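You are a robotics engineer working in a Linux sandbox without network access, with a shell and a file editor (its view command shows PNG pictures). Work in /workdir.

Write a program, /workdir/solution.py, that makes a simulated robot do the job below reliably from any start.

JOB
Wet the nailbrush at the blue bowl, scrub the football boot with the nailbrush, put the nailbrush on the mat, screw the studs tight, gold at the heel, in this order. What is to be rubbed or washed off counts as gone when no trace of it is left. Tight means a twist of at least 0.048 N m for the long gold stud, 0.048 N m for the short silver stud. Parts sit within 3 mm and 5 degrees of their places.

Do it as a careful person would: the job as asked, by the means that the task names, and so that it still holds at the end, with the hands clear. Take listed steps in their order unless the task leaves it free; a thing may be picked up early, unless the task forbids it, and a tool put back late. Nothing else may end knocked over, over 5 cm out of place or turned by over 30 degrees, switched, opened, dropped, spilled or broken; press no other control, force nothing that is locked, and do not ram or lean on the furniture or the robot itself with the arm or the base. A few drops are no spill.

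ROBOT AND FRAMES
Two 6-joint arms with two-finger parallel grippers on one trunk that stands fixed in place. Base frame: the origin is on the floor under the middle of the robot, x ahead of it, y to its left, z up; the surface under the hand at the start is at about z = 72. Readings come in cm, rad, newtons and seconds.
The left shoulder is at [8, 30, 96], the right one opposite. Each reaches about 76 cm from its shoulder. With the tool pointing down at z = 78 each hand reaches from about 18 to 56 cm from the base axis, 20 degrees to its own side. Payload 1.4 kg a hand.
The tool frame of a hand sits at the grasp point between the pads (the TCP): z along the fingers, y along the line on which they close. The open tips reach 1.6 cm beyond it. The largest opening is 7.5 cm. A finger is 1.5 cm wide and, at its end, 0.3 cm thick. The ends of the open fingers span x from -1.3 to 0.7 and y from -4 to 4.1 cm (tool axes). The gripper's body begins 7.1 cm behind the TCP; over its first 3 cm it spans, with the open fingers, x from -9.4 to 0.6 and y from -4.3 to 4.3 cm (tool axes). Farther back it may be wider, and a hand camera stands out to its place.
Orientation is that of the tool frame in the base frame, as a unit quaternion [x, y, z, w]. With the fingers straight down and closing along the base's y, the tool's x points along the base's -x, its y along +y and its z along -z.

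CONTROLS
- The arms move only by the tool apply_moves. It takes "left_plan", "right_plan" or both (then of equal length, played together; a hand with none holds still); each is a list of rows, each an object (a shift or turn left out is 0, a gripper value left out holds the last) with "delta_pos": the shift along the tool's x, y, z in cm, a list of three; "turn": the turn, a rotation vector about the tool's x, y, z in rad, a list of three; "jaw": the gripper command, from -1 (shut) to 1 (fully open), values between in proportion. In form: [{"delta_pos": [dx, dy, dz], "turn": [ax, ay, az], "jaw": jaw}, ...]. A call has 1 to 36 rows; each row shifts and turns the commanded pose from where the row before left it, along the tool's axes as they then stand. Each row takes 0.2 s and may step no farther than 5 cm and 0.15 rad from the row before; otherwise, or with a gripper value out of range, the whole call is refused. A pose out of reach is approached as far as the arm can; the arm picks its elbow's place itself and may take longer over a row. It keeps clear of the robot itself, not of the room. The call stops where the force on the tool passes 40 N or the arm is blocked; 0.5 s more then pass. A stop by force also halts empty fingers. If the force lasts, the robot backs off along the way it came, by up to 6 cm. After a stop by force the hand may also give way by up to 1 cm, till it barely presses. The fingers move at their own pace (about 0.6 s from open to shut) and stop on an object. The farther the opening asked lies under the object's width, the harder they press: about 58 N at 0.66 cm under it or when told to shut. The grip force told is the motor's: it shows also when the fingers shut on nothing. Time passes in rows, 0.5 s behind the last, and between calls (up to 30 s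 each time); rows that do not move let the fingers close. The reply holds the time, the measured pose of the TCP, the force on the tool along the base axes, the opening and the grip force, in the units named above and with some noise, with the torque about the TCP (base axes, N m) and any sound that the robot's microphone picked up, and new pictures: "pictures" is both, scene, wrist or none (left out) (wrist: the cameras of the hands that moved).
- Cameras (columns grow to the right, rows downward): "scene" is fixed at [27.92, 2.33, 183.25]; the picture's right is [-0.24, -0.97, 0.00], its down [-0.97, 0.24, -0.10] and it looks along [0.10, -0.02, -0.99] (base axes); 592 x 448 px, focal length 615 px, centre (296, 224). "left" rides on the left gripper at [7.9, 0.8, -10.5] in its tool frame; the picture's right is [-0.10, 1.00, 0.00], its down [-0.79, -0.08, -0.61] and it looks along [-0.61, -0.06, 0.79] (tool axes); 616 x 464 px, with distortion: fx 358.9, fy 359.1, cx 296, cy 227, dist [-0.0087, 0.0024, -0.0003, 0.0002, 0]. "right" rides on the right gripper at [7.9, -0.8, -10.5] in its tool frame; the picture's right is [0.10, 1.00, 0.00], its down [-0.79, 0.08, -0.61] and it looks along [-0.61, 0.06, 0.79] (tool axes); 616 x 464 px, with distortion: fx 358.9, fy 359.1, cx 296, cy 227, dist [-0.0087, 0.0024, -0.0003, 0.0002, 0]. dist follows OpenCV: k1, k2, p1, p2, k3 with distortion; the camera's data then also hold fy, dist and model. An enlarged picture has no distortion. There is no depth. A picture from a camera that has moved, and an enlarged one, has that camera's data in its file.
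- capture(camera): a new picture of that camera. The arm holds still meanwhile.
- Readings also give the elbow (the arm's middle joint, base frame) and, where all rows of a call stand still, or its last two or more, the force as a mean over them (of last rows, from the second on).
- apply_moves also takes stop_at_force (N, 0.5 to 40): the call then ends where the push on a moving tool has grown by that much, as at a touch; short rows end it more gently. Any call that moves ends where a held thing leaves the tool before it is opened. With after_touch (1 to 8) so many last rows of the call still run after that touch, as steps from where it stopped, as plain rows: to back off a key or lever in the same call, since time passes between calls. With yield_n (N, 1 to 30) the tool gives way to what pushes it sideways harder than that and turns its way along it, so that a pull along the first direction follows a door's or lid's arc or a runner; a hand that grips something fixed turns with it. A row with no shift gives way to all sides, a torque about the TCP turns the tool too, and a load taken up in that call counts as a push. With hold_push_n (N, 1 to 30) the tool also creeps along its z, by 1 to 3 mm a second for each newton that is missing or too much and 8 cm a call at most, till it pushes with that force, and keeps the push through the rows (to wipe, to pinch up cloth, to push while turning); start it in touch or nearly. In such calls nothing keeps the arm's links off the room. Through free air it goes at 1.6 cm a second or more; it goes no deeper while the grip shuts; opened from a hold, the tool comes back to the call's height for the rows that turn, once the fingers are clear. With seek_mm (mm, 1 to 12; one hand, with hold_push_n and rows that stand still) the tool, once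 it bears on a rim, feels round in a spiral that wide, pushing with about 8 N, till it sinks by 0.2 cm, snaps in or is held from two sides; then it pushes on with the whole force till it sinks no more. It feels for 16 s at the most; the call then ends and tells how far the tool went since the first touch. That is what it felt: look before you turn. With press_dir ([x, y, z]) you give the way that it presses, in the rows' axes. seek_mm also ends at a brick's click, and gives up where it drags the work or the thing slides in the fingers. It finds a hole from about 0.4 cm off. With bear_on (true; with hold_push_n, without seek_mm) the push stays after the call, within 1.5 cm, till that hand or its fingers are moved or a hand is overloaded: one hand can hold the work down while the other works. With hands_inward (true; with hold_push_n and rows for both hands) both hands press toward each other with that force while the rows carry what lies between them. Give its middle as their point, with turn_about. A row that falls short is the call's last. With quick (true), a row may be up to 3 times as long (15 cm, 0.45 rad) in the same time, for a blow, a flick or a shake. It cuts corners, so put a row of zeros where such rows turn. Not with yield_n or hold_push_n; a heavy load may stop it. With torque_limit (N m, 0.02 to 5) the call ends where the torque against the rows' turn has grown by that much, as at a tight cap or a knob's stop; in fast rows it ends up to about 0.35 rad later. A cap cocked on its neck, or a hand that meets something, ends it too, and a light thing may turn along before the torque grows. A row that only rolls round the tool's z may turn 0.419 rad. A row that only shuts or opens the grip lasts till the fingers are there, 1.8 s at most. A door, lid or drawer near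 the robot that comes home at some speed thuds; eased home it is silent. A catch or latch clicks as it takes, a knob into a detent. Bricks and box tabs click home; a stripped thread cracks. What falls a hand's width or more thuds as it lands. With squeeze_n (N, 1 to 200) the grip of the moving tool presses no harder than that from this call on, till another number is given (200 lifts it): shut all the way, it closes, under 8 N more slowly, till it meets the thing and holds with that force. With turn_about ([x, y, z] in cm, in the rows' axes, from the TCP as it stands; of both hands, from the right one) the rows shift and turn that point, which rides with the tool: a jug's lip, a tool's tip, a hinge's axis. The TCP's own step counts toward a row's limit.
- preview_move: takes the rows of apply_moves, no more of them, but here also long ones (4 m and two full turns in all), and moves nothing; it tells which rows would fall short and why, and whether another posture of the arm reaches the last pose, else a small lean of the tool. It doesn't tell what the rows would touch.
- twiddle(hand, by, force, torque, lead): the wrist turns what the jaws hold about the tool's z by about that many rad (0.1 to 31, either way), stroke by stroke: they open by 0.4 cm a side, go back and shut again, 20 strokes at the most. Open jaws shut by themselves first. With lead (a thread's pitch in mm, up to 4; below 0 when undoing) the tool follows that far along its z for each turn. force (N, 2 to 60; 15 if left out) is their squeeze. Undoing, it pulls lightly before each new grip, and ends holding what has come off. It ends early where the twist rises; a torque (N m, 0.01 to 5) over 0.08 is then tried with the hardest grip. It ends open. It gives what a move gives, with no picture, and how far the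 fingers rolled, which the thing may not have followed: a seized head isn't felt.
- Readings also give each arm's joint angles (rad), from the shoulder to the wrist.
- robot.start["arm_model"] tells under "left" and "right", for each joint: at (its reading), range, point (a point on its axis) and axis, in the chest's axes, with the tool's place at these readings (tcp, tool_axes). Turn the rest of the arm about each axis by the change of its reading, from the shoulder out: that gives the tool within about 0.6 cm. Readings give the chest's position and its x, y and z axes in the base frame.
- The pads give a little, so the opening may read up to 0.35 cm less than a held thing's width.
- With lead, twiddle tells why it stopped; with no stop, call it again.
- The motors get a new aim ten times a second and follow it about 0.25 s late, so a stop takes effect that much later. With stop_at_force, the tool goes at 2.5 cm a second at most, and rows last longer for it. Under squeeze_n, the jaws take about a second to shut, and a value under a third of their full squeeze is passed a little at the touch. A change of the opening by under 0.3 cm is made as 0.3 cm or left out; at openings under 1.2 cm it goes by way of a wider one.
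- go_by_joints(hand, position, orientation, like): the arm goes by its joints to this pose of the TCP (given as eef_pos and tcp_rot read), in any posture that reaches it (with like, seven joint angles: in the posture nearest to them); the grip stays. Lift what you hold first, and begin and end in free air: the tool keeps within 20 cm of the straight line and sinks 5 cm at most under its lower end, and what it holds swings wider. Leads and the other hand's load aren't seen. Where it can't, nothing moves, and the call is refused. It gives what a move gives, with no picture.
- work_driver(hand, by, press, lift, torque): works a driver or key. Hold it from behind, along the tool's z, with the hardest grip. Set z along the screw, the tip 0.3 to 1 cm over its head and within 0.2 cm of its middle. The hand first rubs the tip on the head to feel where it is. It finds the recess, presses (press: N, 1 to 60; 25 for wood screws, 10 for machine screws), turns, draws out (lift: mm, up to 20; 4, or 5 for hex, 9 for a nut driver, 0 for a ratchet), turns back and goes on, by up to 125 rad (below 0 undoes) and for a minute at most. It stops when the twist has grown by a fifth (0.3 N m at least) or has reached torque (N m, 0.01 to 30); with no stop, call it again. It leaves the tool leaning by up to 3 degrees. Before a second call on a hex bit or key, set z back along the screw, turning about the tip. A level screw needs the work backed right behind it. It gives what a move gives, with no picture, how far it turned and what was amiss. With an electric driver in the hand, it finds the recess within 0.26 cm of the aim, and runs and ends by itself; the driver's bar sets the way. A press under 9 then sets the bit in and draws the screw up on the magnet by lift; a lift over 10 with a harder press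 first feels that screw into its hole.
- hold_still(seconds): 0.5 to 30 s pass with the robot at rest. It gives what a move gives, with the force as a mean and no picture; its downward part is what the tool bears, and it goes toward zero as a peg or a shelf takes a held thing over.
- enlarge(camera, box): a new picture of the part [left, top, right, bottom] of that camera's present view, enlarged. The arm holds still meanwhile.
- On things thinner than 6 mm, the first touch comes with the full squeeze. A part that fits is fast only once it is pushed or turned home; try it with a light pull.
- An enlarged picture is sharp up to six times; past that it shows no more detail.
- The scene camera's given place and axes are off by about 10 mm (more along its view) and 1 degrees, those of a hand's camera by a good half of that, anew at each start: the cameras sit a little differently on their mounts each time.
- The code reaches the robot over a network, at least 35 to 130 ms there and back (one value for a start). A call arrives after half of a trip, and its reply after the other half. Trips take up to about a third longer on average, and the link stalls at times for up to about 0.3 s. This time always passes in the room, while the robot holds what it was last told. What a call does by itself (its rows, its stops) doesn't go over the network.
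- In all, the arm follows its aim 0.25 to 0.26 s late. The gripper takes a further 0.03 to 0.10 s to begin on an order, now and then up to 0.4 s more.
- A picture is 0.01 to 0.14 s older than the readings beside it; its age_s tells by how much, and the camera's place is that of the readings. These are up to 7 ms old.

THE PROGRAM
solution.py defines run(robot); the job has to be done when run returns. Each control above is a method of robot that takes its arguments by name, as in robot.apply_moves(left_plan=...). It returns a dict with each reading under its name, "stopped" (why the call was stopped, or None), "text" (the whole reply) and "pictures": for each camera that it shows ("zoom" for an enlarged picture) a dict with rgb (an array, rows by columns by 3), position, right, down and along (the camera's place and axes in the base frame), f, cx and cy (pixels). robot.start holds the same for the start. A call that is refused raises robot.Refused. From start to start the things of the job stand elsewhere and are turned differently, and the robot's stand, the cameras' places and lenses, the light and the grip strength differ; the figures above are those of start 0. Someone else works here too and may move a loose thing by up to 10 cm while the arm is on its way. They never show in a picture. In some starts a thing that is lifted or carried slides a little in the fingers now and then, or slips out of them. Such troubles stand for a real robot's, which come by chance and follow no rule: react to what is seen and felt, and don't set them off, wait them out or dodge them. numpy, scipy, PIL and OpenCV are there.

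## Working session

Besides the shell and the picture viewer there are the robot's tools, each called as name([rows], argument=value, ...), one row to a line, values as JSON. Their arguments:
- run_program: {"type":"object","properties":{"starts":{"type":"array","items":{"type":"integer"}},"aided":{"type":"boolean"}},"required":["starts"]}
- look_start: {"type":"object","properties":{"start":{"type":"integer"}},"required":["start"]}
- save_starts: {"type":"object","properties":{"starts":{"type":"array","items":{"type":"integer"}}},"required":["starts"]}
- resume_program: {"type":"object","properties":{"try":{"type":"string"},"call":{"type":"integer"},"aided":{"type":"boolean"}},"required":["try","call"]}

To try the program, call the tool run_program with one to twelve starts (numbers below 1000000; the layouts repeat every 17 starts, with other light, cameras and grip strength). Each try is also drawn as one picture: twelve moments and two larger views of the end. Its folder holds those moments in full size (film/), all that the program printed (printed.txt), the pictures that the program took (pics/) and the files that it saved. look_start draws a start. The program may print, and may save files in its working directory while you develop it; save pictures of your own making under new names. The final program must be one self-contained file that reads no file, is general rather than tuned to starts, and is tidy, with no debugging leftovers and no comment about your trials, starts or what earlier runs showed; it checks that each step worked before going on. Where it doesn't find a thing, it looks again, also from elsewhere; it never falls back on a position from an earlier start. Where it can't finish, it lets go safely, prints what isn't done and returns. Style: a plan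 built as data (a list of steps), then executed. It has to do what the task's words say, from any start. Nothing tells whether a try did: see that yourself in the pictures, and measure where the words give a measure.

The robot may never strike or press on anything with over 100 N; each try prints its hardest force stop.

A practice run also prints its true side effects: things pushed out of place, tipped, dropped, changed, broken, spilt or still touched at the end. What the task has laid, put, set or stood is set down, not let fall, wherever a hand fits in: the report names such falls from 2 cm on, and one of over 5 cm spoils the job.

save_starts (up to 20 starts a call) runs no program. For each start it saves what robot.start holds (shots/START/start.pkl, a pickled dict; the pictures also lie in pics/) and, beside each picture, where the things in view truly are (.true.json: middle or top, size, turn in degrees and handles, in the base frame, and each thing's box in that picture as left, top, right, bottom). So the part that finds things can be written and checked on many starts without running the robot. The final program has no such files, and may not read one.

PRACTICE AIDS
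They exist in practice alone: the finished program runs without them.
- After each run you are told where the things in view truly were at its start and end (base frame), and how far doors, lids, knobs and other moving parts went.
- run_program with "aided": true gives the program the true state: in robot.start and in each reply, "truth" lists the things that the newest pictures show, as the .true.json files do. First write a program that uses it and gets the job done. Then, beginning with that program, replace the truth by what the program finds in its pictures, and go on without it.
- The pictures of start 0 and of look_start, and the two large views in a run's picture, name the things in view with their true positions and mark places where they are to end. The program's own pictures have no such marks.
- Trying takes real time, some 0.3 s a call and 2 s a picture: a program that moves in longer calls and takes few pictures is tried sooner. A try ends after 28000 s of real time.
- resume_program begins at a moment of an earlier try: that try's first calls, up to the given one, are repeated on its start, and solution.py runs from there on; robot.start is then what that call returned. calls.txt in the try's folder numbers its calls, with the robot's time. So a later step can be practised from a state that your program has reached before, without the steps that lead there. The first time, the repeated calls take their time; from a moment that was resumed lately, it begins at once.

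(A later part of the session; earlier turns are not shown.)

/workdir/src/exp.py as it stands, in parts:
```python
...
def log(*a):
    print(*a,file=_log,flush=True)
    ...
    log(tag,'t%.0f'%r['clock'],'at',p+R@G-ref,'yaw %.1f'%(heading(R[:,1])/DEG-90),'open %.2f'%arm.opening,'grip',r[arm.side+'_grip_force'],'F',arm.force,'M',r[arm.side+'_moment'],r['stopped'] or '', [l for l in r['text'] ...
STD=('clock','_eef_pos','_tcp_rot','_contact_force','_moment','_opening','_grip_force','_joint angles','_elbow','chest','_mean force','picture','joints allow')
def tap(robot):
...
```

run_program(starts=[54,55,56,57,58,60,61,62,63,65,66,67], aided=true)

```text
start 54: the program ran to its end; ended at 2083 s after 1034 calls; force stops 2, the hardest at 40 N; side effects: none; picture: runs/024_start54/film.png
truly, at the start (base frame, cm): nailbrush middle [38.0, -23.5, 74.1], turned 91.0 degrees; blue bowl middle [58.7, -20.3, 74.5], turned -5.0 degrees; football boot middle [50.0, 14.0, 82.0], turned -90.0 degrees; mat top [36.5, -20.0, 72.3], turned -90.0 degrees; long gold stud middle [33.5, 24.5, 73.8], turned -76.0 degrees; long gold stud middle [40.5, 8.6, 74.1], turned -23.0 degrees; short silver stud middle [35.3, 30.7, 73.9], turned -113.0 degrees; short silver stud middle [39.5, 19.3, 73.9], turned 62.0 degrees; short silver stud middle [35.4, 2.2, 73.8], turned 48.0 degrees; short silver stud middle [48.4, -1.2, 73.9], turned -46.0 degrees; iron shoe last middle [50.0, 14.0, 79.0], turned -90.0 degrees; small green work board middle [45.0, 14.0, 72.9], turned -90.0 degrees; leaflet middle [80.9, 48.5, 85.3], turned -90.0 degrees
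truly, at the end (base frame, cm): nailbrush middle [36.4, -19.6, 74.1], turned 70.0 degrees; blue bowl middle [58.7, -20.3, 74.5], turned -5.0 degrees; football boot middle [50.1, 14.1, 82.0], turned -90.0 degrees; mat top [36.5, -20.0, 72.3], turned -90.0 degrees; long gold stud middle [48.0, 23.9, 87.1], turned 173.0 degrees; long gold stud middle [52.1, 23.8, 87.1], turned 113.0 degrees; short silver stud middle [52.6, 5.6, 86.9], turned -43.0 degrees; short silver stud middle [53.4, 11.3, 86.9], turned -140.0 degrees; short silver stud middle [47.1, 5.7, 86.9], turned -29.0 degrees; short silver stud middle [48.3, -0.5, 73.8], turned -44.0 degrees
screw a silver stud tight in the near middle socket: stopped in row 14 (left hand): the force on the tool passed its limit at 40 N (the readings are from after the stop); the commanded pose is now the measured one
screw a silver stud tight in the near middle socket: stopped in row 4 (left hand): the force on the tool passed its limit at 40 N (the readings are from after the stop); the commanded pose is now the measured one
screw a silver stud tight in the near middle socket: the left arm did not get there
screw a silver stud tight in the near middle socket: the left arm did not get there
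screw a silver stud tight in the near middle socket: the left arm did not get there
screw a silver stud tight in the near middle socket: the left arm did not get there
screw a silver stud tight in the near middle socket: the left arm did not get there
screw a silver stud tight in the near middle socket: the left arm did not get there
screw a silver stud tight in the near middle socket: the left arm did not get there
screw a silver stud tight in the near middle socket: the left arm did not get there
screw a silver stud tight in the near middle socket: the left arm did not get there
screw a silver stud tight in the near middle socket: the left arm did not get there
Not done: screw a silver stud tight in the near middle socket

start 55: the program ran to its end; ended at 2703 s after 1388 calls; force stops 0; side effects: none; picture: runs/024_start55/film.png
truly, at the start (base frame, cm): nailbrush middle [42.9, -14.5, 74.1], turned -25.0 degrees; blue bowl middle [70.3, -14.5, 74.5], turned -104.0 degrees; football boot middle [60.0, 19.0, 82.0], turned -90.0 degrees; mat top [46.5, -15.0, 72.3], turned -90.0 degrees; long gold stud middle [52.2, 33.4, 74.1], turned -178.0 degrees; long gold stud middle [44.9, 15.6, 74.1], turned 124.0 degrees; short silver stud middle [37.1, 38.7, 72.8], turned 124.0 degrees; short silver stud middle [45.2, 22.2, 73.9], turned 110.0 degrees; short silver stud middle [47.5, 11.5, 74.3], turned -22.0 degrees; short silver stud middle [44.2, 5.9, 73.9], turned 123.0 degrees; small green work board middle [55.0, 19.0, 72.9], turned -90.0 degrees; iron shoe last middle [60.0, 19.0, 79.0], turned -90.0 degrees
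truly, at the end (base frame, cm): nailbrush middle [46.3, -14.8, 74.1], turned 90.0 degrees; blue bowl middle [70.3, -14.5, 74.5], turned -104.0 degrees; football boot middle [60.4, 19.0, 82.0], turned -90.0 degrees; mat top [46.5, -15.0, 72.3], turned -90.0 degrees; long gold stud middle [62.4, 28.7, 87.1], turned -30.0 degrees; long gold stud middle [58.3, 28.7, 87.1], turned -91.0 degrees; short silver stud middle [63.7, 16.2, 86.9], turned 111.0 degrees; short silver stud middle [63.0, 10.5, 86.9], turned -116.0 degrees; short silver stud middle [57.4, 16.2, 86.9], turned -102.0 degrees; short silver stud middle [57.5, 10.5, 86.9], turned 11.0 degrees
screw a silver stud tight in the near toe socket: the stud has slid in the fingers
screw a silver stud tight in the near toe socket: the stud has slid in the fingers
screw a silver stud tight in the near middle socket: the stud has slid in the fingers
The job is done.

start 56: the program ran to its end; ended at 178 s after 99 calls; force stops 0; side effects: nailbrush was let fall 4 cm into its place; picture: runs/024_start56/film.png
truly, at the start (base frame, cm): nailbrush middle [35.1, -18.9, 74.1], turned 28.0 degrees; blue bowl middle [51.5, -18.5, 74.5], turned 93.0 degrees; football boot middle [50.0, 14.0, 82.0], turned -90.0 degrees; mat top [36.5, -20.0, 72.3], turned -90.0 degrees; long gold stud middle [32.2, 24.1, 74.1], turned -54.0 degrees; long gold stud middle [39.8, 8.4, 74.1], turned 130.0 degrees; short silver stud middle [36.3, 29.4, 73.9], turned 139.0 degrees; short silver stud middle [40.3, 20.3, 73.7], turned 79.0 degrees; short silver stud middle [32.7, 6.8, 73.9], turned -57.0 degrees; short silver stud middle [41.9, 1.4, 73.9], turned -159.0 degrees; iron shoe last middle [50.0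, 14.0, 79.0], turned -90.0 degrees; small green work board middle [45.0, 14.0, 72.9], turned -90.0 degrees
truly, at the end (base frame, cm): nailbrush middle [51.2, 17.9, 88.2], turned -5.0 degrees; blue bowl middle [51.5, -18.5, 74.5], turned 93.0 degrees; football boot middle [50.0, 14.0, 82.0], turned -90.0 degrees; mat top [36.5, -20.0, 72.3], turned -90.0 degrees; long gold stud middle [32.2, 24.1, 74.1], turned -54.0 degrees; long gold stud middle [39.8, 8.4, 74.1], turned 130.0 degrees; short silver stud middle [36.3, 29.4, 73.9], turned 139.0 degrees; short silver stud middle [32.7, 6.8, 73.9], turned -57.0 degrees; short silver stud middle [41.9, 1.4, 73.9], turned -159.0 degrees; iron shoe last middle [50.0, 14.0, 79.0], turned -90.0 degrees; small green work board middle [45.0, 14.0, 72.9], turned -90.0 degrees; leaflet middle [80.9, 3.5, 85.3], turned -90.0 degrees; leaflet middle [80.9, 48.5, 85.3], turned -90.0 degrees
scrub the boot: stopped in row 6 (left hand): the held thing left the tool; the commanded pose is now the measured one
scrub the boot: the brush left the hand
scrub the boot: there is no free way for the left arm
scrub the boot: there is no free way for the left arm
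scrub the boot: there is no free way for the left arm
scrub the boot: there is no free way for the left arm
scrub the boot: there is no free way for the left arm
scrub the boot: there is no free way for the left arm
scrub the boot: there is no free way for the left arm
scrub the boot: there is no free way for the left arm
clear the hands: there is no free way for the left arm
clear the hands: there is no free way for the left arm
clear the hands: there is no free way for the left arm
Not done: scrub the boot; put the brush on the mat; calibrate the left hand for the studs; screw a silver stud tight in the far toe socket; screw a silver stud tight in the near toe socket; screw a silver stud tight in the far middle socket; screw a silver stud tight in the near middle socket; screw a gold stud tight in the far heel socket; screw a gold stud tight in the near heel socket; leave the brush on the mat

start 57: the program ran to its end; ended at 2477 s after 1182 calls; force stops 0; side effects: none; picture: runs/024_start57/film.png
truly, at the start (base frame, cm): nailbrush middle [46.8, -19.3, 74.1], turned 119.0 degrees; blue bowl middle [62.5, -22.9, 74.5], turned -143.0 degrees; football boot middle [55.0, 14.0, 82.0], turned -90.0 degrees; mat top [41.5, -20.0, 72.3], turned -90.0 degrees; long gold stud middle [35.0, 19.6, 72.8], turned 99.0 degrees; long gold stud middle [39.0, 11.7, 74.1], turned 87.0 degrees; short silver stud middle [38.3, 27.0, 73.9], turned 23.0 degrees; short silver stud middle [42.5, 16.5, 74.3], turned -39.0 degrees; short silver stud middle [34.8, 6.8, 72.9], turned -121.0 degrees; short silver stud middle [41.4, -2.5, 73.9], turned -140.0 degrees; iron shoe last middle [55.0, 14.0, 79.0], turned -90.0 degrees; small green work board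 middle [50.0, 14.0, 72.9], turned -90.0 degrees
truly, at the end (base frame, cm): nailbrush middle [41.0, -19.1, 74.1], turned 89.0 degrees; blue bowl middle [62.5, -22.9, 74.5], turned -143.0 degrees; football boot middle [55.4, 14.0, 82.0], turned -90.0 degrees; mat top [41.5, -20.0, 72.3], turned -90.0 degrees; long gold stud middle [53.3, 23.7, 87.1], turned -6.0 degrees; long gold stud middle [57.4, 23.7, 87.1], turned -96.0 degrees; short silver stud middle [57.9, 5.5, 86.9], turned -175.0 degrees; short silver stud middle [58.7, 11.2, 86.9], turned -168.0 degrees; short silver stud middle [52.4, 11.2, 86.9], turned -84.0 degrees; short silver stud middle [52.4, 5.5, 86.9], turned 63.0 degrees
The job is done.

start 58: the program ran to its end; ended at 3015 s after 1722 calls; force stops 0; side effects: none; picture: runs/024_start58/film.png
truly, at the start (base frame, cm): nailbrush middle [31.2, -10.4, 74.1], turned -70.0 degrees; blue bowl middle [51.6, -13.8, 74.5], turned 90.0 degrees; football boot middle [50.0, 19.0, 82.0], turned -90.0 degrees; mat top [36.5, -15.0, 72.3], turned -90.0 degrees; long gold stud middle [37.5, 26.5, 74.5], turned -90.0 degrees; long gold stud middle [33.4, 16.3, 74.1], turned -130.0 degrees; short silver stud middle [28.8, 34.4, 73.0], turned 55.0 degrees; short silver stud middle [40.0, 18.0, 73.9], turned 82.0 degrees; short silver stud middle [30.9, 10.9, 73.0], turned -142.0 degrees; short silver stud middle [36.2, -0.3, 73.9], turned 11.0 degrees; iron shoe last middle [50.0, 19.0, 79.0], turned -90.0 degrees; small green work board middle [45.0, 19.0, 72.9], turned -90.0 degrees
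truly, at the end (base frame, cm): nailbrush middle [36.2, -14.8, 74.1], turned 109.0 degrees; blue bowl middle [51.6, -13.8, 74.5], turned 90.0 degrees; football boot middle [49.8, 19.1, 82.0], turned -90.0 degrees; mat top [36.5, -15.0, 72.3], turned -90.0 degrees; long gold stud middle [47.8, 28.8, 87.1], turned 90.0 degrees; long gold stud middle [51.9, 28.8, 87.1], turned 90.0 degrees; short silver stud middle [28.8, 34.4, 73.0], turned 55.0 degrees; short silver stud middle [46.8, 10.6, 86.9], turned -144.0 degrees; short silver stud middle [53.2, 16.3, 86.9], turned 75.0 degrees; short silver stud middle [52.3, 10.6, 86.9], turned -173.0 degrees
screw a silver stud tight in the far toe socket: stopped in row 12 (left hand): the held thing left the tool; the commanded pose is now the measured one
screw a silver stud tight in the near middle socket: the stud cannot be brought upright
screw a silver stud tight in the near middle socket: the stud cannot be brought upright
screw a silver stud tight in the near middle socket: the stud cannot be brought upright
screw a silver stud tight in the near middle socket: the stud cannot be brought upright
screw a silver stud tight in the near middle socket: the stud cannot be brought upright
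screw a silver stud tight in the near middle socket: the stud cannot be brought upright
screw a gold stud tight in the near heel socket: the stud has slid in the fingers
screw a silver stud tight in the near middle socket: the stud cannot be brought upright
screw a silver stud tight in the near middle socket: the stud cannot be brought upright
screw a silver stud tight in the near middle socket: the stud cannot be brought upright
screw a silver stud tight in the near middle socket: the stud cannot be brought upright
screw a silver stud tight in the near middle socket: the stud cannot be brought upright
screw a silver stud tight in the near middle socket: the stud cannot be brought upright
Not done: screw a silver stud tight in the near middle socket

start 60: the program ran to its end; ended at 1546 s after 1258 calls; force stops 0; side effects: boot stud5 is still touched; picture: runs/024_start60/film.png
truly, at the start (base frame, cm): nailbrush middle [49.9, -21.1, 74.1], turned -95.0 degrees; blue bowl middle [67.5, -19.1, 74.5], turned -146.0 degrees; football boot middle [60.0, 14.0, 82.0], turned -90.0 degrees; mat top [46.5, -20.0, 72.3], turned -90.0 degrees; long gold stud middle [43.1, 19.2, 74.1], turned 49.0 degrees; long gold stud middle [40.9, 11.9, 73.2], turned -125.0 degrees; short silver stud middle [42.2, 31.0, 73.9], turned 104.0 degrees; short silver stud middle [44.7, 14.3, 73.7], turned 96.0 degrees; short silver stud middle [52.0, 9.0, 73.9], turned 109.0 degrees; short silver stud middle [42.4, 1.5, 73.9], turned -145.0 degrees; small green work board middle [55.0, 14.0, 72.9], turned -90.0 degrees; iron shoe last middle [60.0, 14.0, 79.0], turned -90.0 degrees
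truly, at the end (base frame, cm): nailbrush middle [46.1, -19.7, 74.1], turned 138.0 degrees; blue bowl middle [67.5, -19.1, 74.5], turned -146.0 degrees; football boot middle [54.9, 15.0, 82.4], turned -112.0 degrees; mat top [46.5, -20.0, 72.3], turned -90.0 degrees; long gold stud middle [42.4, 19.6, 74.1], turned 48.0 degrees; long gold stud middle [38.7, 13.0, 72.9], turned -119.0 degrees; short silver stud middle [41.8, 31.4, 73.9], turned 103.0 degrees; short silver stud middle [44.0, 14.6, 73.7], turned 95.0 degrees; short silver stud middle [54.2, 6.3, 87.8], turned -148.0 degrees; short silver stud middle [16.2, 57.5, 97.3], turned -112.0 degrees
ilver stud tight in the near toe socket: the socket was not made out
screw a silver stud tight in the near toe socket: the socket was not made out
screw a silver stud tight in the near toe socket: the socket was not made out
screw a silver stud tight in the near toe socket: the socket was not made out
screw a silver stud tight in the far middle socket: the socket was not made out
screw a silver stud tight in the far middle socket: the socket was not made out
screw a silver stud tight in the far middle socket: the socket was not made out
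screw a silver stud tight in the far middle socket: the socket was not made out
screw a silver stud tight in the far middle socket: the socket was not made out
screw a silver stud tight in the far middle socket: the socket was not made out
screw a silver stud tight in the near middle socket: the socket was not made out
screw a silver stud tight in the near middle socket: the socket was not made out
screw a silver stud tight in the near middle socket: the socket was not made out
screw a silver stud tight in the near middle socket: the socket was not made out
screw a silver stud tight in the near middle socket: the socket was not made out
screw a silver stud tight in the near middle socket: the socket was not made out
screw a gold stud tight in the far heel socket: the socket was not made out
screw a gold stud tight in the far heel socket: the socket was not made out
screw a gold stud tight in the far heel socket: the socket was not made out
screw a gold stud tight in the far heel socket: the socket was not made out
screw a gold stud tight in the far heel socket: the socket was not made out
screw a gold stud tight in the far heel socket: the socket was not made out
screw a gold stud tight in the near heel socket: the socket was not made out
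screw a gold stud tight in the near heel socket: the socket was not made out
screw a gold stud tight in the near heel socket: the socket was not made out
screw a gold stud tight in the near heel socket: the socket was not made out
screw a gold stud tight in the near heel socket: the socket was not made out
screw a gold stud tight in the near heel socket: the socket was not made out
leave the brush on the mat: the brush left the hand
Not done: screw a silver stud tight in the near toe socket; screw a silver stud tight in the far middle socket; screw a silver stud tight in the near middle socket; screw a gold stud tight in the far heel socket; screw a gold stud tight in the near heel socket

start 61: the program ran to its end; ended at 2058 s after 1214 calls; force stops 3, the hardest at 44 N; side effects: boot last was pushed out of place; boot stud0 is still touched; picture: runs/024_start61/film.png
truly, at the start (base frame, cm): nailbrush middle [44.0, -20.1, 74.1], turned -69.0 degrees; blue bowl middle [58.6, -23.8, 74.5], turned -49.0 degrees; football boot middle [60.0, 9.0, 82.0], turned -90.0 degrees; mat top [46.5, -25.0, 72.3], turned -90.0 degrees; long gold stud middle [39.4, 16.0, 72.8], turned -117.0 degrees; long gold stud middle [51.6, 4.3, 74.1], turned -42.0 degrees; short silver stud middle [37.4, 30.5, 72.8], turned 27.0 degrees; short silver stud middle [51.7, 11.3, 73.9], turned 140.0 degrees; short silver stud middle [42.9, 1.0, 73.9], turned -115.0 degrees; short silver stud middle [48.3, -7.5, 73.9], turned 60.0 degrees; small green work board middle [55.0, 9.0, 72.9], turned -90.0 degrees; iron shoe last middle [60.0, 9.0, 79.0], turned -90.0 degrees
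truly, at the end (base frame, cm): nailbrush middle [45.4, -25.4, 74.1], turned -110.0 degrees; blue bowl middle [58.6, -23.8, 74.5], turned -49.0 degrees; football boot middle [59.4, 14.0, 82.0], turned -117.0 degrees; long gold stud middle [16.7, 58.3, 97.5], turned 158.0 degrees; long gold stud middle [50.2, 11.2, 74.0], turned 111.0 degrees; short silver stud middle [44.8, 26.7, 73.8], turned -5.0 degrees; short silver stud middle [61.2, 10.0, 86.9], turned -155.0 degrees; short silver stud middle [57.9, 5.2, 86.9], turned 19.0 degrees; short silver stud middle [53.0, 7.7, 86.9], turned -151.0 degrees
 tight in the far heel socket: the socket was not made out
screw a gold stud tight in the far heel socket: stopped in row 12 (left hand): the force on the tool passed its limit at 40 N (the readings are from after the stop); the commanded pose is now the measured one
screw a gold stud tight in the near heel socket: the left arm did not get there
screw a gold stud tight in the near heel socket: the left arm did not get there
screw a gold stud tight in the near heel socket: the left arm did not get there
screw a gold stud tight in the near heel socket: the left arm did not get there
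screw a gold stud tight in the near heel socket: the left arm did not get there
screw a gold stud tight in the near heel socket: the left arm did not get there
screw a silver stud tight in the near middle socket: the socket was not made out
screw a silver stud tight in the near middle socket: the socket was not made out
screw a silver stud tight in the near middle socket: the socket was not made out
screw a silver stud tight in the near middle socket: the socket was not made out
screw a silver stud tight in the near middle socket: the socket was not made out
screw a silver stud tight in the near middle socket: the socket was not made out
screw a gold stud tight in the far heel socket: the socket was not made out
screw a gold stud tight in the far heel socket: stopped in row 15 (left hand): the force on the tool passed its limit at 44 N (the readings are from after the stop); the commanded pose is now the measured one
screw a gold stud tight in the far heel socket: the left arm did not get there
screw a gold stud tight in the far heel socket: the stud is not where it was
screw a gold stud tight in the far heel socket: the socket was not made out
screw a gold stud tight in the far heel socket: the socket was not made out
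screw a gold stud tight in the near heel socket: the socket was not made out
screw a gold stud tight in the near heel socket: the socket was not made out
screw a gold stud tight in the near heel socket: the socket was not made out
screw a gold stud tight in the near heel socket: the socket was not made out
screw a gold stud tight in the near heel socket: the socket was not made out
screw a gold stud tight in the near heel socket: the socket was not made out
leave the brush on the mat: the brush left the hand
Not done: screw a silver stud tight in the near middle socket; screw a gold stud tight in the far heel socket; screw a gold stud tight in the near heel socket

start 62: the program ran to its end; ended at 175 s after 103 calls; force stops 0; side effects: none; picture: runs/024_start62/film.png
truly, at the start (base frame, cm): nailbrush middle [34.8, -30.1, 74.1], turned 14.0 degrees; blue bowl middle [51.3, -22.0, 74.5], turned 88.0 degrees; football boot middle [50.0, 9.0, 82.0], turned -90.0 degrees; mat top [36.5, -25.0, 72.3], turned -90.0 degrees; long gold stud middle [29.7, 18.5, 72.9], turned 67.0 degrees; long gold stud middle [33.2, 4.1, 74.1], turned -130.0 degrees; short silver stud middle [40.9, 21.5, 73.9], turned -79.0 degrees; short silver stud middle [39.7, 11.8, 73.8], turned 56.0 degrees; short silver stud middle [42.0, -3.5, 73.9], turned 89.0 degrees; short silver stud middle [37.3, -10.4, 73.9], turned 137.0 degrees; iron shoe last middle [50.0, 9.0, 79.0], turned -90.0 degrees; small green work board middle [45.0, 9.0, 72.9], turned -90.0 degrees; leaflet middle [80.9, 43.5, 85.3], turned -90.0 degrees
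truly, at the end (base frame, cm): nailbrush middle [34.8, -30.1, 74.1], turned 14.0 degrees; blue bowl middle [51.3, -22.0, 74.5], turned 88.0 degrees; football boot middle [50.0, 9.0, 82.0], turned -90.0 degrees; mat top [36.5, -25.0, 72.3], turned -90.0 degrees; long gold stud middle [29.7, 18.5, 72.9], turned 67.0 degrees; long gold stud middle [33.2, 4.1, 74.1], turned -130.0 degrees; short silver stud middle [40.9, 21.5, 73.9], turned -79.0 degrees; short silver stud middle [39.7, 11.8, 73.8], turned 56.0 degrees; short silver stud middle [42.0, -3.5, 73.9], turned 89.0 degrees; short silver stud middle [37.3, -10.4, 73.9], turned 137.0 degrees
wet the brush at the bowl: the brush is not where it was
wet the brush at the bowl: the brush is not where it was
wet the brush at the bowl: the brush is not where it was
wet the brush at the bowl: the brush is not where it was
wet the brush at the bowl: the brush is not where it was
wet the brush at the bowl: the brush is not where it was
wet the brush at the bowl: the brush is not where it was
wet the brush at the bowl: the brush is not where it was
wet the brush at the bowl: the brush is not where it was
wet the brush at the bowl: the brush is not where it was
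Not done: wet the brush at the bowl; scrub the boot; put the brush on the mat; calibrate the left hand for the studs; screw a silver stud tight in the far toe socket; screw a silver stud tight in the near toe socket; screw a silver stud tight in the far middle socket; screw a silver stud tight in the near middle socket; screw a gold stud tight in the far heel socket; screw a gold stud tight in the near heel socket; leave the brush on the mat

start 63: the program ran to its end; ended at 360 s after 196 calls; force stops 0; side effects: nailbrush was let fall 5 cm into its place; picture: runs/024_start63/film.png
truly, at the start (base frame, cm): nailbrush middle [40.7, -17.7, 74.1], turned -82.0 degrees; blue bowl middle [55.0, -13.6, 74.5], turned -66.0 degrees; football boot middle [55.0, 19.0, 82.0], turned -90.0 degrees; mat top [41.5, -15.0, 72.3], turned -90.0 degrees; long gold stud middle [45.0, 34.3, 74.1], turned -12.0 degrees; long gold stud middle [45.7, 17.1, 74.1], turned 75.0 degrees; short silver stud middle [44.5, 40.1, 73.9], turned -133.0 degrees; short silver stud middle [37.4, 24.9, 73.9], turned -94.0 degrees; short silver stud middle [33.7, 15.8, 73.0], turned -149.0 degrees; small green work board middle [50.0, 19.0, 72.9], turned -90.0 degrees; iron shoe last middle [55.0, 19.0, 79.0], turned -90.0 degrees
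truly, at the end (base frame, cm): nailbrush middle [54.9, -13.4, 75.1], turned -161.0 degrees; blue bowl middle [55.0, -13.6, 74.5], turned -66.0 degrees; football boot middle [55.0, 19.0, 82.0], turned -90.0 degrees; mat top [41.5, -15.0, 72.3], turned -90.0 degrees; long gold stud middle [45.0, 34.3, 74.1], turned -12.0 degrees; long gold stud middle [45.7, 17.1, 74.1], turned 75.0 degrees; short silver stud middle [44.5, 40.1, 73.9], turned -133.0 degrees; short silver stud middle [37.4, 24.9, 73.9], turned -94.0 degrees; short silver stud middle [33.7, 15.8, 73.0], turned -149.0 degrees; short silver stud middle [37.3, 5.5, 73.9], turned 50.0 degrees
wet the brush at the bowl: stopped in row 4 (right hand): the held thing left the tool; the commanded pose is now the measured one
wet the brush at the bowl: the brush left the hand
wet the brush at the bowl: stopped in row 16 (right hand): the held thing left the tool; the commanded pose is now the measured one
wet the brush at the bowl: the bowl was not found
wet the brush at the bowl: the bowl was not found
wet the brush at the bowl: the bowl was not found
wet the brush at the bowl: the bowl was not found
wet the brush at the bowl: the bowl was not found
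wet the brush at the bowl: the bowl was not found
wet the brush at the bowl: the bowl was not found
put the brush down: the brush left the hand
put the brush down: there is no free way for the right arm
Not done: wet the brush at the bowl; scrub the boot; put the brush on the mat; calibrate the left hand for the studs; screw a silver stud tight in the far toe socket; screw a silver stud tight in the near toe socket; screw a silver stud tight in the far middle socket; screw a silver stud tight in the near middle socket; screw a gold stud tight in the far heel socket; screw a gold stud tight in the near heel socket; leave the brush on the mat

start 65: the program ran to its end; ended at 2408 s after 1130 calls; force stops 0; side effects: none; picture: runs/024_start65/film.png
truly, at the start (base frame, cm): nailbrush middle [40.6, -24.5, 74.1], turned 84.0 degrees; blue bowl middle [62.1, -21.0, 74.5], turned -162.0 degrees; football boot middle [55.0, 14.0, 82.0], turned -90.0 degrees; mat top [41.5, -20.0, 72.3], turned -90.0 degrees; long gold stud middle [40.8, 29.4, 74.0], turned -104.0 degrees; long gold stud middle [33.5, 11.3, 72.8], turned 46.0 degrees; short silver stud middle [39.0, 32.7, 73.9], turned -49.0 degrees; short silver stud middle [35.8, 21.2, 73.0], turned -46.0 degrees; short silver stud middle [37.8, 9.3, 73.9], turned -30.0 degrees; short silver stud middle [39.1, 1.5, 73.9], turned -9.0 degrees; iron shoe last middle [55.0, 14.0, 79.0], turned -90.0 degrees; small green work board middle [50.0, 14.0, 72.9], turned -90.0 degrees
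truly, at the end (base frame, cm): nailbrush middle [40.9, -19.8, 74.1], turned -81.0 degrees; blue bowl middle [62.0, -21.0, 74.5], turned -162.0 degrees; football boot middle [54.8, 14.0, 82.0], turned -90.0 degrees; mat top [41.5, -20.0, 72.3], turned -90.0 degrees; long gold stud middle [56.8, 23.7, 87.1], turned -69.0 degrees; long gold stud middle [52.7, 23.7, 87.1], turned 111.0 degrees; short silver stud middle [58.1, 11.2, 86.9], turned 132.0 degrees; short silver stud middle [51.8, 11.2, 86.9], turned 54.0 degrees; short silver stud middle [57.3, 5.5, 86.9], turned 125.0 degrees; short silver stud middle [51.8, 5.5, 86.9], turned 123.0 degrees
screw a silver stud tight in the far toe socket: stopped in row 10 (left hand): the held thing left the tool; the commanded pose is now the measured one
screw a silver stud tight in the far middle socket: stopped in row 12 (left hand): the held thing left the tool; the commanded pose is now the measured one
The job is done.

start 66: the program ran to its end; ended at 2342 s after 1083 calls; force stops 0; side effects: none; picture: runs/024_start66/film.png
truly, at the start (base frame, cm): nailbrush middle [29.7, -15.2, 74.1], turned -66.0 degrees; blue bowl middle [54.0, -19.3, 74.5], turned 116.0 degrees; football boot middle [45.0, 19.0, 82.0], turned -90.0 degrees; mat top [31.5, -15.0, 72.3], turned -90.0 degrees; long gold stud middle [37.1, 33.0, 74.1], turned -173.0 degrees; long gold stud middle [28.9, 21.8, 73.8], turned -104.0 degrees; short silver stud middle [41.4, 36.9, 73.9], turned 136.0 degrees; short silver stud middle [36.1, 24.2, 73.9], turned -71.0 degrees; short silver stud middle [37.1, 14.2, 73.9], turned 88.0 degrees; short silver stud middle [31.6, 3.7, 73.9], turned -28.0 degrees; iron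 shoe last middle [45.0, 19.0, 79.0], turned -90.0 degrees; small green work board middle [40.0, 19.0, 72.9], turned -90.0 degrees; leaflet middle [75.9, 8.5, 85.3], turned -90.0 degrees; leaflet middle [75.9, 53.5, 85.3], turned -90.0 degrees
truly, at the end (base frame, cm): nailbrush middle [31.3, -14.2, 74.1], turned -110.0 degrees; blue bowl middle [54.0, -19.3, 74.5], turned 116.0 degrees; football boot middle [45.1, 19.4, 82.0], turned -90.0 degrees; mat top [31.5, -15.0, 72.3], turned -90.0 degrees; long gold stud middle [47.2, 29.1, 87.1], turned 89.0 degrees; long gold stud middle [43.1, 29.1, 87.1], turned -122.0 degrees; short silver stud middle [42.2, 10.9, 86.9], turned -57.0 degrees; short silver stud middle [48.5, 16.6, 86.9], turned 73.0 degrees; short silver stud middle [42.2, 16.6, 86.9], turned -169.0 degrees; short silver stud middle [47.7, 10.9, 86.9], turned -174.0 degrees
wet the brush at the bowl: the brush is not where it was
screw a gold stud tight in the far heel socket: the stud has slid in the fingers
The job is done.

start 67: the program ran to its end; ended at 2549 s after 1296 calls; force stops 0; side effects: none; picture: runs/024_start67/film.png
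truly, at the start (base frame, cm): nailbrush middle [32.6, -16.1, 74.1], turned -132.0 degrees; blue bowl middle [56.5, -16.1, 74.5], turned -14.0 degrees; football boot middle [50.0, 19.0, 82.0], turned -90.0 degrees; mat top [36.5, -15.0, 72.3], turned -90.0 degrees; long gold stud middle [37.5, 26.5, 74.5], turned -90.0 degrees; long gold stud middle [41.2, 18.3, 73.8], turned -117.0 degrees; short silver stud middle [30.5, 29.2, 73.0], turned -74.0 degrees; short silver stud middle [32.1, 21.7, 73.9], turned 23.0 degrees; short silver stud middle [34.6, 15.2, 73.9], turned 133.0 degrees; short silver stud middle [40.1, 7.1, 73.9], turned -108.0 degrees; iron shoe last middle [50.0, 19.0, 79.0], turned -90.0 degrees; small green work board middle [45.0, 19.0, 72.9], turned -90.0 degrees
truly, at the end (base frame, cm): nailbrush middle [36.2, -15.8, 74.1], turned -110.0 degrees; blue bowl middle [56.4, -16.1, 74.5], turned -14.0 degrees; football boot middle [50.2, 19.0, 82.0], turned -90.0 degrees; mat top [36.5, -15.0, 72.3], turned -90.0 degrees; long gold stud middle [48.1, 28.7, 87.1], turned 150.0 degrees; long gold stud middle [41.1, 18.3, 73.8], turned -117.0 degrees; short silver stud middle [47.3, 16.2, 86.9], turned 133.0 degrees; short silver stud middle [47.3, 10.5, 86.9], turned -114.0 degrees; short silver stud middle [52.8, 10.5, 86.9], turned -111.0 degrees; short silver stud middle [53.6, 16.2, 86.9], turned 15.0 degrees
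old stud tight in the far heel socket: stopped in row 4 (left hand): the held thing left the tool; the commanded pose is now the measured one
screw a gold stud tight in the far heel socket: the stud left the hand
screw a gold stud tight in the far heel socket: stopped in row 4 (left hand): the held thing left the tool; the commanded pose is now the measured one
screw a gold stud tight in the far heel socket: the stud left the hand
screw a gold stud tight in the far heel socket: stopped in row 4 (left hand): the held thing left the tool; the commanded pose is now the measured one
screw a gold stud tight in the far heel socket: the stud left the hand
screw a gold stud tight in the near heel socket: stopped in row 4 (left hand): the held thing left the tool; the commanded pose is now the measured one
screw a gold stud tight in the near heel socket: the stud left the hand
screw a gold stud tight in the near heel socket: stopped in row 4 (left hand): the held thing left the tool; the commanded pose is now the measured one
screw a gold stud tight in the near heel socket: the stud left the hand
screw a gold stud tight in the near heel socket: stopped in row 4 (left hand): the held thing left the tool; the commanded pose is now the measured one
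screw a gold stud tight in the near heel socket: the stud left the hand
screw a gold stud tight in the far heel socket: stopped in row 4 (left hand): the held thing left the tool; the commanded pose is now the measured one
screw a gold stud tight in the far heel socket: the stud left the hand
screw a gold stud tight in the far heel socket: stopped in row 4 (left hand): the held thing left the tool; the commanded pose is now the measured one
screw a gold stud tight in the far heel socket: the stud left the hand
screw a gold stud tight in the far heel socket: stopped in row 4 (left hand): the held thing left the tool; the commanded pose is now the measured one
screw a gold stud tight in the far heel socket: the stud left the hand
screw a gold stud tight in the near heel socket: stopped in row 4 (left hand): the held thing left the tool; the commanded pose is now the measured one
screw a gold stud tight in the near heel socket: the stud left the hand
screw a gold stud tight in the near heel socket: stopped in row 4 (left hand): the held thing left the tool; the commanded pose is now the measured one
screw a gold stud tight in the near heel socket: the stud left the hand
Not done: screw a gold stud tight in the far heel socket
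```

```bash
cd /workdir; cat >> src/exp.py <<'EOF'
_print=print
def print(*a):
    log('PRINT',*a)
    if str(a[0]).startswith(('Not done','The job','EXC')): _print(str(a[0])[:100])
EOF
cat > lg.sh <<'EOF'
#!/bin/bash
# lg.sh run start pattern before after : condensed log round the first match
grep -v "^PRINT\|FROZEN" /workdir/runs/$1_start$2/log.txt | grep -v "^    shut\|^    turned" | sed 's/stopped in row \([0-9]*\) ([a-z]* hand): \(.\{30\}\).*/STOP \1 \2/' | grep -m${6:-1} -B$4 -A$5 -- "$3" | cut -c1-${W:-190}
EOF
chmod +x lg.sh; grep -c BUG runs/024_*/log.txt | tr '\n' ' '; echo; ./lg.sh 024 54 "force on" 10 14; echo; ./lg.sh 024 60 "start_thread 4" 1 36
```

```text
runs/024_start54/log.txt:0 runs/024_start55/log.txt:0 runs/024_start56/log.txt:0 runs/024_start57/log.txt:0 runs/024_start58/log.txt:0 runs/024_start60/log.txt:0 runs/024_start61/log.txt:0 runs/024_start62/log.txt:0 runs/024_start63/log.txt:0 runs/024_start65/log.txt:0 runs/024_start66/log.txt:0 runs/024_start67/log.txt:0 
   see 109 s 0.47 mid [53.26 11.59 87.18] t3 y-72 in [ 0.13 -0.07  1.84] lean 53 | ver stud [53.4, 11.2, 87.2] y-73.0 t0
   see 110 s 0.46 mid [53.33 11.56 87.11] t3 y-82 in [0.54 0.07 1.53] lean 53 | ver stud [53.4, 11.2, 87.1] y-141.0 t0
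   see 111 s 0.45 mid [53.34 11.59 87.06] t4 y-77 in [0.91 0.2  1.46] lean 54 | ver stud [53.4, 11.2, 87.0] y103.0 t0
   see 112 s 0.47 mid [53.37 11.54 87.02] t1 y-80 in [0.88 0.06 1.54] lean 50 | ver stud [53.4, 11.2, 86.9] y41.0 t0
    ! 627 apply_moves STOP 9 the torque grew by the amount 
   see 113 s 0.47 mid [53.26 11.69 86.99] t0 y-20 in [2.31 0.23 3.12] lean 50 | ver stud [53.4, 11.2, 86.9] y-140.0 t0
   see 114 s 0.46 mid [53.22 11.61 86.89] t3 y-20 in [ 0.49 -0.09  1.52] lean 53 | ver stud [53.4, 11.2, 86.9] y-140.0 t0
DONE screw a silver stud tight in the far middle socket t 1304.7 cpu 52
   take? s [ -1.88 -15.05 -12.6 ] t35 9.19 2.55 in [-0.5  -0.    1.35] lean 46 yaw 75
t1305 #642 take_stud 2.55
    ! 644 apply_moves STOP 14 the force on the tool passed i
TROUBLE Stopped('STOP 14 the force on the tool passed i
    ! 645 apply_moves None stops so far: 1, the hardest at 40 N
    ! 646 go_by_joints None stops so far: 1, the hardest at 40 N
   take? s [ -1.88 -15.05 -12.6 ] t35 9.19 2.55 in [-0.5  -0.    1.35] lean 46 yaw 75
t1312 #646 take_stud 2.55
    ! 647 apply_moves None stops so far: 1, the hardest at 40 N
    ! 648 apply_moves STOP 4 the force on the tool passed i
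TROUBLE Stopped('STOP 4 the force on the tool passed i
    ! 649 apply_moves None stops so far: 2, the hardest at 40 N
    ! 650 go_by_joints None stops so far: 2, the hardest at 40 N
   take? s [ -1.88 -15.05 -12.6 ] t35 9.19 2.55 in [-0.5  -0.    1.35] lean 46 yaw 75
t1316 #650 take_stud 2.55
    ! 651 apply_moves None stops so far: 2, the hardest at 40 N
    ! 652 apply_moves None stops so far: 2, the hardest at 40 N

   see 39 s 0.50 mid [52.62 10.24 76.4 ] t0 y50 in [0.33 0.   1.35] lean 50 | ver stud [51.8, 9.1, 76.5] y109.0 t1
t282 #163 start_thread 4
   see 40 s 0.39 mid [59.71  5.23 91.29] t2 y86 in [ 0.34 -0.    1.38] lean 52 | ver stud [58.8, 3.7, 91.3] y145.0 t0
   seat 41 0.43 [63.64  7.18 86.45] [0.4  0.25 0.05]
   see 42 s 0.46 mid [63.39  7.01 87.3 ] t1 y85 in [ 0.34 -0.    1.36] lean 53 | ver stud [62.6, 5.5, 87.4] y144.0 t0
   seat 43 0.38 [63.45  7.05 86.43] [0.21 0.12 0.03]
   see 44 s 0.49 mid [63.7   7.17 88.04] t2 y86 in [ 0.34 -0.    1.34] lean 51 | ver stud [62.9, 5.8, 88.0] y145.0 t1
   seat 45 0.44 [63.48  6.96 86.48] [0.24 0.03 0.08]
   see 46 s 0.47 mid [63.44  6.97 87.3 ] t1 y85 in [ 0.34 -0.01  1.36] lean 53 | ver stud [62.6, 5.5, 87.4] y144.0 t0
   seat 47 0.40 [63.51  7.01 86.43] [0.28 0.08 0.03]
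   see 48 s 0.48 mid [63.37  6.94 87.28] t1 y86 in [ 0.34 -0.    1.35] lean 53 | ver stud [62.6, 5.5, 87.4] y145.0 t0
   seat 49 0.35 [63.31  6.93 86.42] [ 0.07 -0.    0.02]
   see 50 s 0.48 mid [63.79  7.13 88.27] t2 y87 in [0.34 0.   1.33] lean 52 | ver stud [63.0, 5.7, 88.3] y146.0 t2
   seat 51 0.27 [63.31  6.94 86.51] [0.07 0.02 0.11]
    first turn 26 -70 t321 at [63.46  6.81 87.36] yaw -69.5 open 1.58 grip 40.0 F [-11.3   0.6   0.8] M [0.1, 0.13, 0.01]  
    pulled t323 at [63.43  6.79 87.39] yaw -70.5 open 1.58 grip 39.8 F [-11.79   0.29  -1.95] M [-0.01, -0.08, 0.07]  
   see 52 s 0.43 mid [63.41  6.85 87.26] t3 y-11 in [0.37 0.   1.35] lean 55 | ver stud [62.6, 5.5, 87.3] y48.0 t0
t328 #205 run_down 4
   see 53 s 0.47 mid [63.56  6.92 87.39] t1 y-10 in [1.72 0.13 3.02] lean 49 | ver stud [62.6, 5.5, 87.3] y48.0 t0
   see 54 s 0.49 mid [63.45  6.87 87.37] t0 y-11 in [ 0.13 -0.15  1.33] lean 49 | ver stud [62.6, 5.5, 87.3] y48.0 t0
   see 55 s 0.50 mid [63.47  6.95 87.23] t0 y-66 in [0.45 0.29 1.51] lean 50 | ver stud [62.6, 5.5, 87.3] y173.0 t0
   see 56 s 0.51 mid [63.47  6.77 87.17] t0 y-63 in [0.34 0.39 1.47] lean 50 | ver stud [62.6, 5.5, 87.2] y-64.0 t0
   see 57 s 0.51 mid [63.51  6.84 87.13] t0 y-57 in [0.26 0.5  1.45] lean 50 | ver stud [62.7, 5.5, 87.2] y61.0 t0
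   see 58 s 0.52 mid [63.49  6.77 87.06] t0 y-61 in [0.19 0.51 1.47] lean 50 | ver stud [62.7, 5.5, 87.1] y178.0 t0
   see 59 s 0.51 mid [63.45  6.64 87.03] t0 y-55 in [0.25 0.55 1.47] lean 50 | ver stud [62.7, 5.5, 87.1] y-55.0 t0
   see 60 s 0.50 mid [63.54  6.81 86.98] t0 y-95 in [0.31 0.58 1.47] lean 50 | ver stud [62.7, 5.5, 87.0] y144.0 t0
   see 61 s 0.50 mid [63.5   6.75 86.97] t0 y-54 in [0.23 0.48 1.41] lean 50 | ver stud [62.7, 5.5, 87.0] y65.0 t0
   see 62 s 0.52 mid [63.53  6.72 86.93] t0 y-44 in [0.31 0.56 1.49] lean 50 | ver stud [62.7, 5.5, 87.0] y-105.0 t0
   see 63 s 0.51 mid [63.51  6.65 86.92] t0 y-51 in [0.27 0.59 1.44] lean 50 | ver stud [62.7, 5.5, 87.0] y-172.0 t0
   see 64 s 0.52 mid [63.53  6.67 86.89] t0 y-43 in [0.31 0.59 1.41] lean 50 | ver stud [62.7, 5.4, 87.0] y76.0 t0
   see 65 s 0.52 mid [63.55  6.68 86.88] t0 y-51 in [0.35 0.6  1.48] lean 50 | ver stud [62.8, 5.4, 86.9] y-52.0 t0
    ! 369 apply_moves STOP 3 the torque grew by the amount 
   see 66 s 0.49 mid [63.59  6.81 86.81] t0 y-5 in [ 1.75 -0.16  3.03] lean 49 | ver stud [62.8, 5.4, 86.9] y-126.0 t0
   see 67 s 0.45 mid [63.63  6.89 86.92] t0 y-5 in [ 0.21 -0.03  1.47] lean 49 | ver stud [62.8, 5.4, 86.9] y-126.0 t0
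DONE screw a silver stud tight in the far toe socket t 684.1 cpu 27
   take? s [-17.82 -12.55 -12.57] t0 0.62 3.1 in [ 0.22 -0.    1.32] lean 45 yaw -25
   take? s [-15.38   0.21 -12.65] t90 7.44 3.1 in [ 0.22 -0.    1.32] lean -40 yaw 6
   take? s [-17.82  16.93 -12.57] t0 0.64 3.1 in [ 0.22 -0.    1.32] lean 45 yaw -15
```

```bash
cd /workdir; ./lg.sh 024 60 "start_thread 5" 6 34; sed -i "s/'_mean force','picture','joints allow')/'_mean force','picture','joints allow','stops so far')/" src/exp.py; ls runs/024_start54/film | head -20
```

```text
   take? s [-17.82  16.93 -12.57] t0 0.64 3.1 in [ 0.22 -0.    1.32] lean 45 yaw -15
t684 #384 take_stud 3.1
   exa 68 s 0.43 mid [43.41  2.46 73.82] t0 y36 in [ 1.33 -0.11  3.63] lean 44 | ver stud [42.4, 1.5, 73.9] y-145.0 t0
   see 69 s 0.52 mid [43.4   2.54 73.79] t0 y36 in [0.23 0.03 1.28] lean 45 | ver stud [42.4, 1.5, 73.9] y-145.0 t0
    taken t700 at [43.42  2.47 73.77] yaw -24.6 open 1.58 grip 36.4 F [-0.71  0.85  0.55] M [0.0, 0.04, -0.02]  
   see 70 s 0.46 mid [43.49  2.32 76.53] t1 y35 in [ 0.13 -0.01  1.36] lean 45 | ver stud [42.4, 1.4, 76.7] y-146.0 t1
t701 #398 start_thread 5
   see 71 s 0.51 mid [54.24  4.42 91.4 ] t1 y96 in [0.25 0.01 1.2 ] lean 46 | ver stud [53.5, 3.1, 91.5] y-86.0 t1
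   seat 72 0.43 [57.9   6.73 86.5 ] [ 0.13 -0.1   0.1 ]
   see 73 s 0.54 mid [57.67  6.99 87.33] t1 y95 in [ 0.21 -0.    1.25] lean 45 | ver stud [56.9, 5.6, 87.4] y-86.0 t1
   seat 74 0.35 [57.68  6.65 86.53] [-0.09 -0.18  0.13]
   see 75 s 0.55 mid [58.1   7.01 87.29] t1 y94 in [ 0.22 -0.    1.25] lean 45 | ver stud [57.2, 5.4, 87.4] y-88.0 t0
   seat 76 0.35 [57.81  6.85 86.5 ] [0.04 0.02 0.1 ]
   see 77 s 0.55 mid [58.07  6.96 87.32] t0 y94 in [0.23 0.   1.25] lean 44 | ver stud [57.2, 5.4, 87.4] y-87.0 t0
   seat 78 0.35 [57.78  6.79 86.53] [ 0.01 -0.04  0.13]
   see 79 s 0.56 mid [58.06  6.97 87.31] t0 y95 in [0.23 0.   1.25] lean 44 | ver stud [57.2, 5.4, 87.4] y-87.0 t0
   seat 80 0.35 [57.78  6.81 86.52] [ 0.01 -0.02  0.12]
   see 81 s 0.56 mid [58.05  6.92 87.32] t0 y95 in [0.23 0.   1.25] lean 44 | ver stud [57.2, 5.4, 87.4] y-86.0 t0
   seat 82 0.36 [57.85  6.8  86.51] [ 0.08 -0.02  0.11]
    first turn 36 -84 t740 at [57.91  6.61 87.19] yaw -83.7 open 1.60 grip 36.1 F [-8.7  0.7 -1.8] M [0.08, 0.08, 0.07]  
TROUBLE Trouble('the left arm cannot reach there') ['screw_in:470', 'start_thread:372', 'follow:203', 'aims:193']
   see 83 s 0.56 mid [57.9   6.66 87.23] t1 y-24 in [ 0.23 -0.    1.26] lean 43 | ver stud [57.2, 5.4, 87.3] y155.0 t0
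t740 #436 start_thread 5
TROUBLE Trouble('the left arm cannot reach there') ['screw_in:470', 'start_thread:346', 'travel:154']
   see 84 s 0.55 mid [57.91  6.66 87.23] t1 y-24 in [ 0.23 -0.    1.26] lean 43 | ver stud [57.2, 5.4, 87.3] y155.0 t0
t740 #437 start_thread 5
   see 85 s 0.24 mid [54.32  4.58 91.36] t12 y103 in [0.02 0.16 1.12] lean 31 | ver stud [53.7, 3.1, 90.8] y-87.0 t18
   seat 86 0.14 [57.59  7.1  86.15] [-0.18  0.27 -0.25]
TROUBLE Trouble('the socket was not made out') ['screw_in:470', 'start_thread:352']
   see 87 s 0.49 mid [54.55  4.49 90.69] t18 y94 in [ 0.38 -0.03  1.71] lean 27 | ver stud [53.7, 3.1, 90.8] y-87.0 t18
   lay [ -8.5  -18.   -12.58] t0
t747 #443 lay_stud
   see 88 s 0.48 mid [52.24 -2.6  76.05] t0 y24 in [ 0.38 -0.03  1.73] lean 27 | ver stud [51.3, -3.7, 76.2] y-157.0 t1
   take? s [-15.38   0.21 -12.65] t90 7.44 3.1 in [ 0.22 -0.    1.32] lean -40 yaw 6
   take? s [-17.82  16.93 -12.57] t0 0.64 3.1 in [ 0.22 -0.    1.32] lean 45 yaw -15
   take? s [ -8.67 -18.01 -12.57] t0 0.58 3.1 in [0.22 0.   1.32] lean 45 yaw -36
t762 #450 take_stud 3.1
   exa 89 s 0.42 mid [52.2  -2.83 73.81] t1 y24 in [ 1.54 -0.09  3.09] lean 44 | ver stud [51.2, -3.9, 73.9] y-157.0 t0
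   see 90 s 0.57 mid [52.31 -2.67 73.91] t0 y24 in [ 0.03 -0.07  1.33] lean 46 | ver stud [51.2, -3.9, 73.9] y-157.0 t0
   see 91 s 0.57 mid [52.17 -2.87 73.92] t0 y24 in [ 0.18 -0.2   1.3 ] lean 46 | ver stud [51.2, -3.9, 73.9] y-157.0 t0
   see 92 s 0.57 mid [52.16 -2.87 73.91] t0 y24 in [0.17 0.02 1.3 ] lean 46 | ver stud [51.2, -3.9, 73.9] y-157.0 t0
00_0s.png
01_59s.png
02_111s.png
03_197s.png
04_317s.png
05_487s.png
06_754s.png
07_933s.png
08_1150s.png
09_1416s.png
10_1750s.png
11_2083s.png
```

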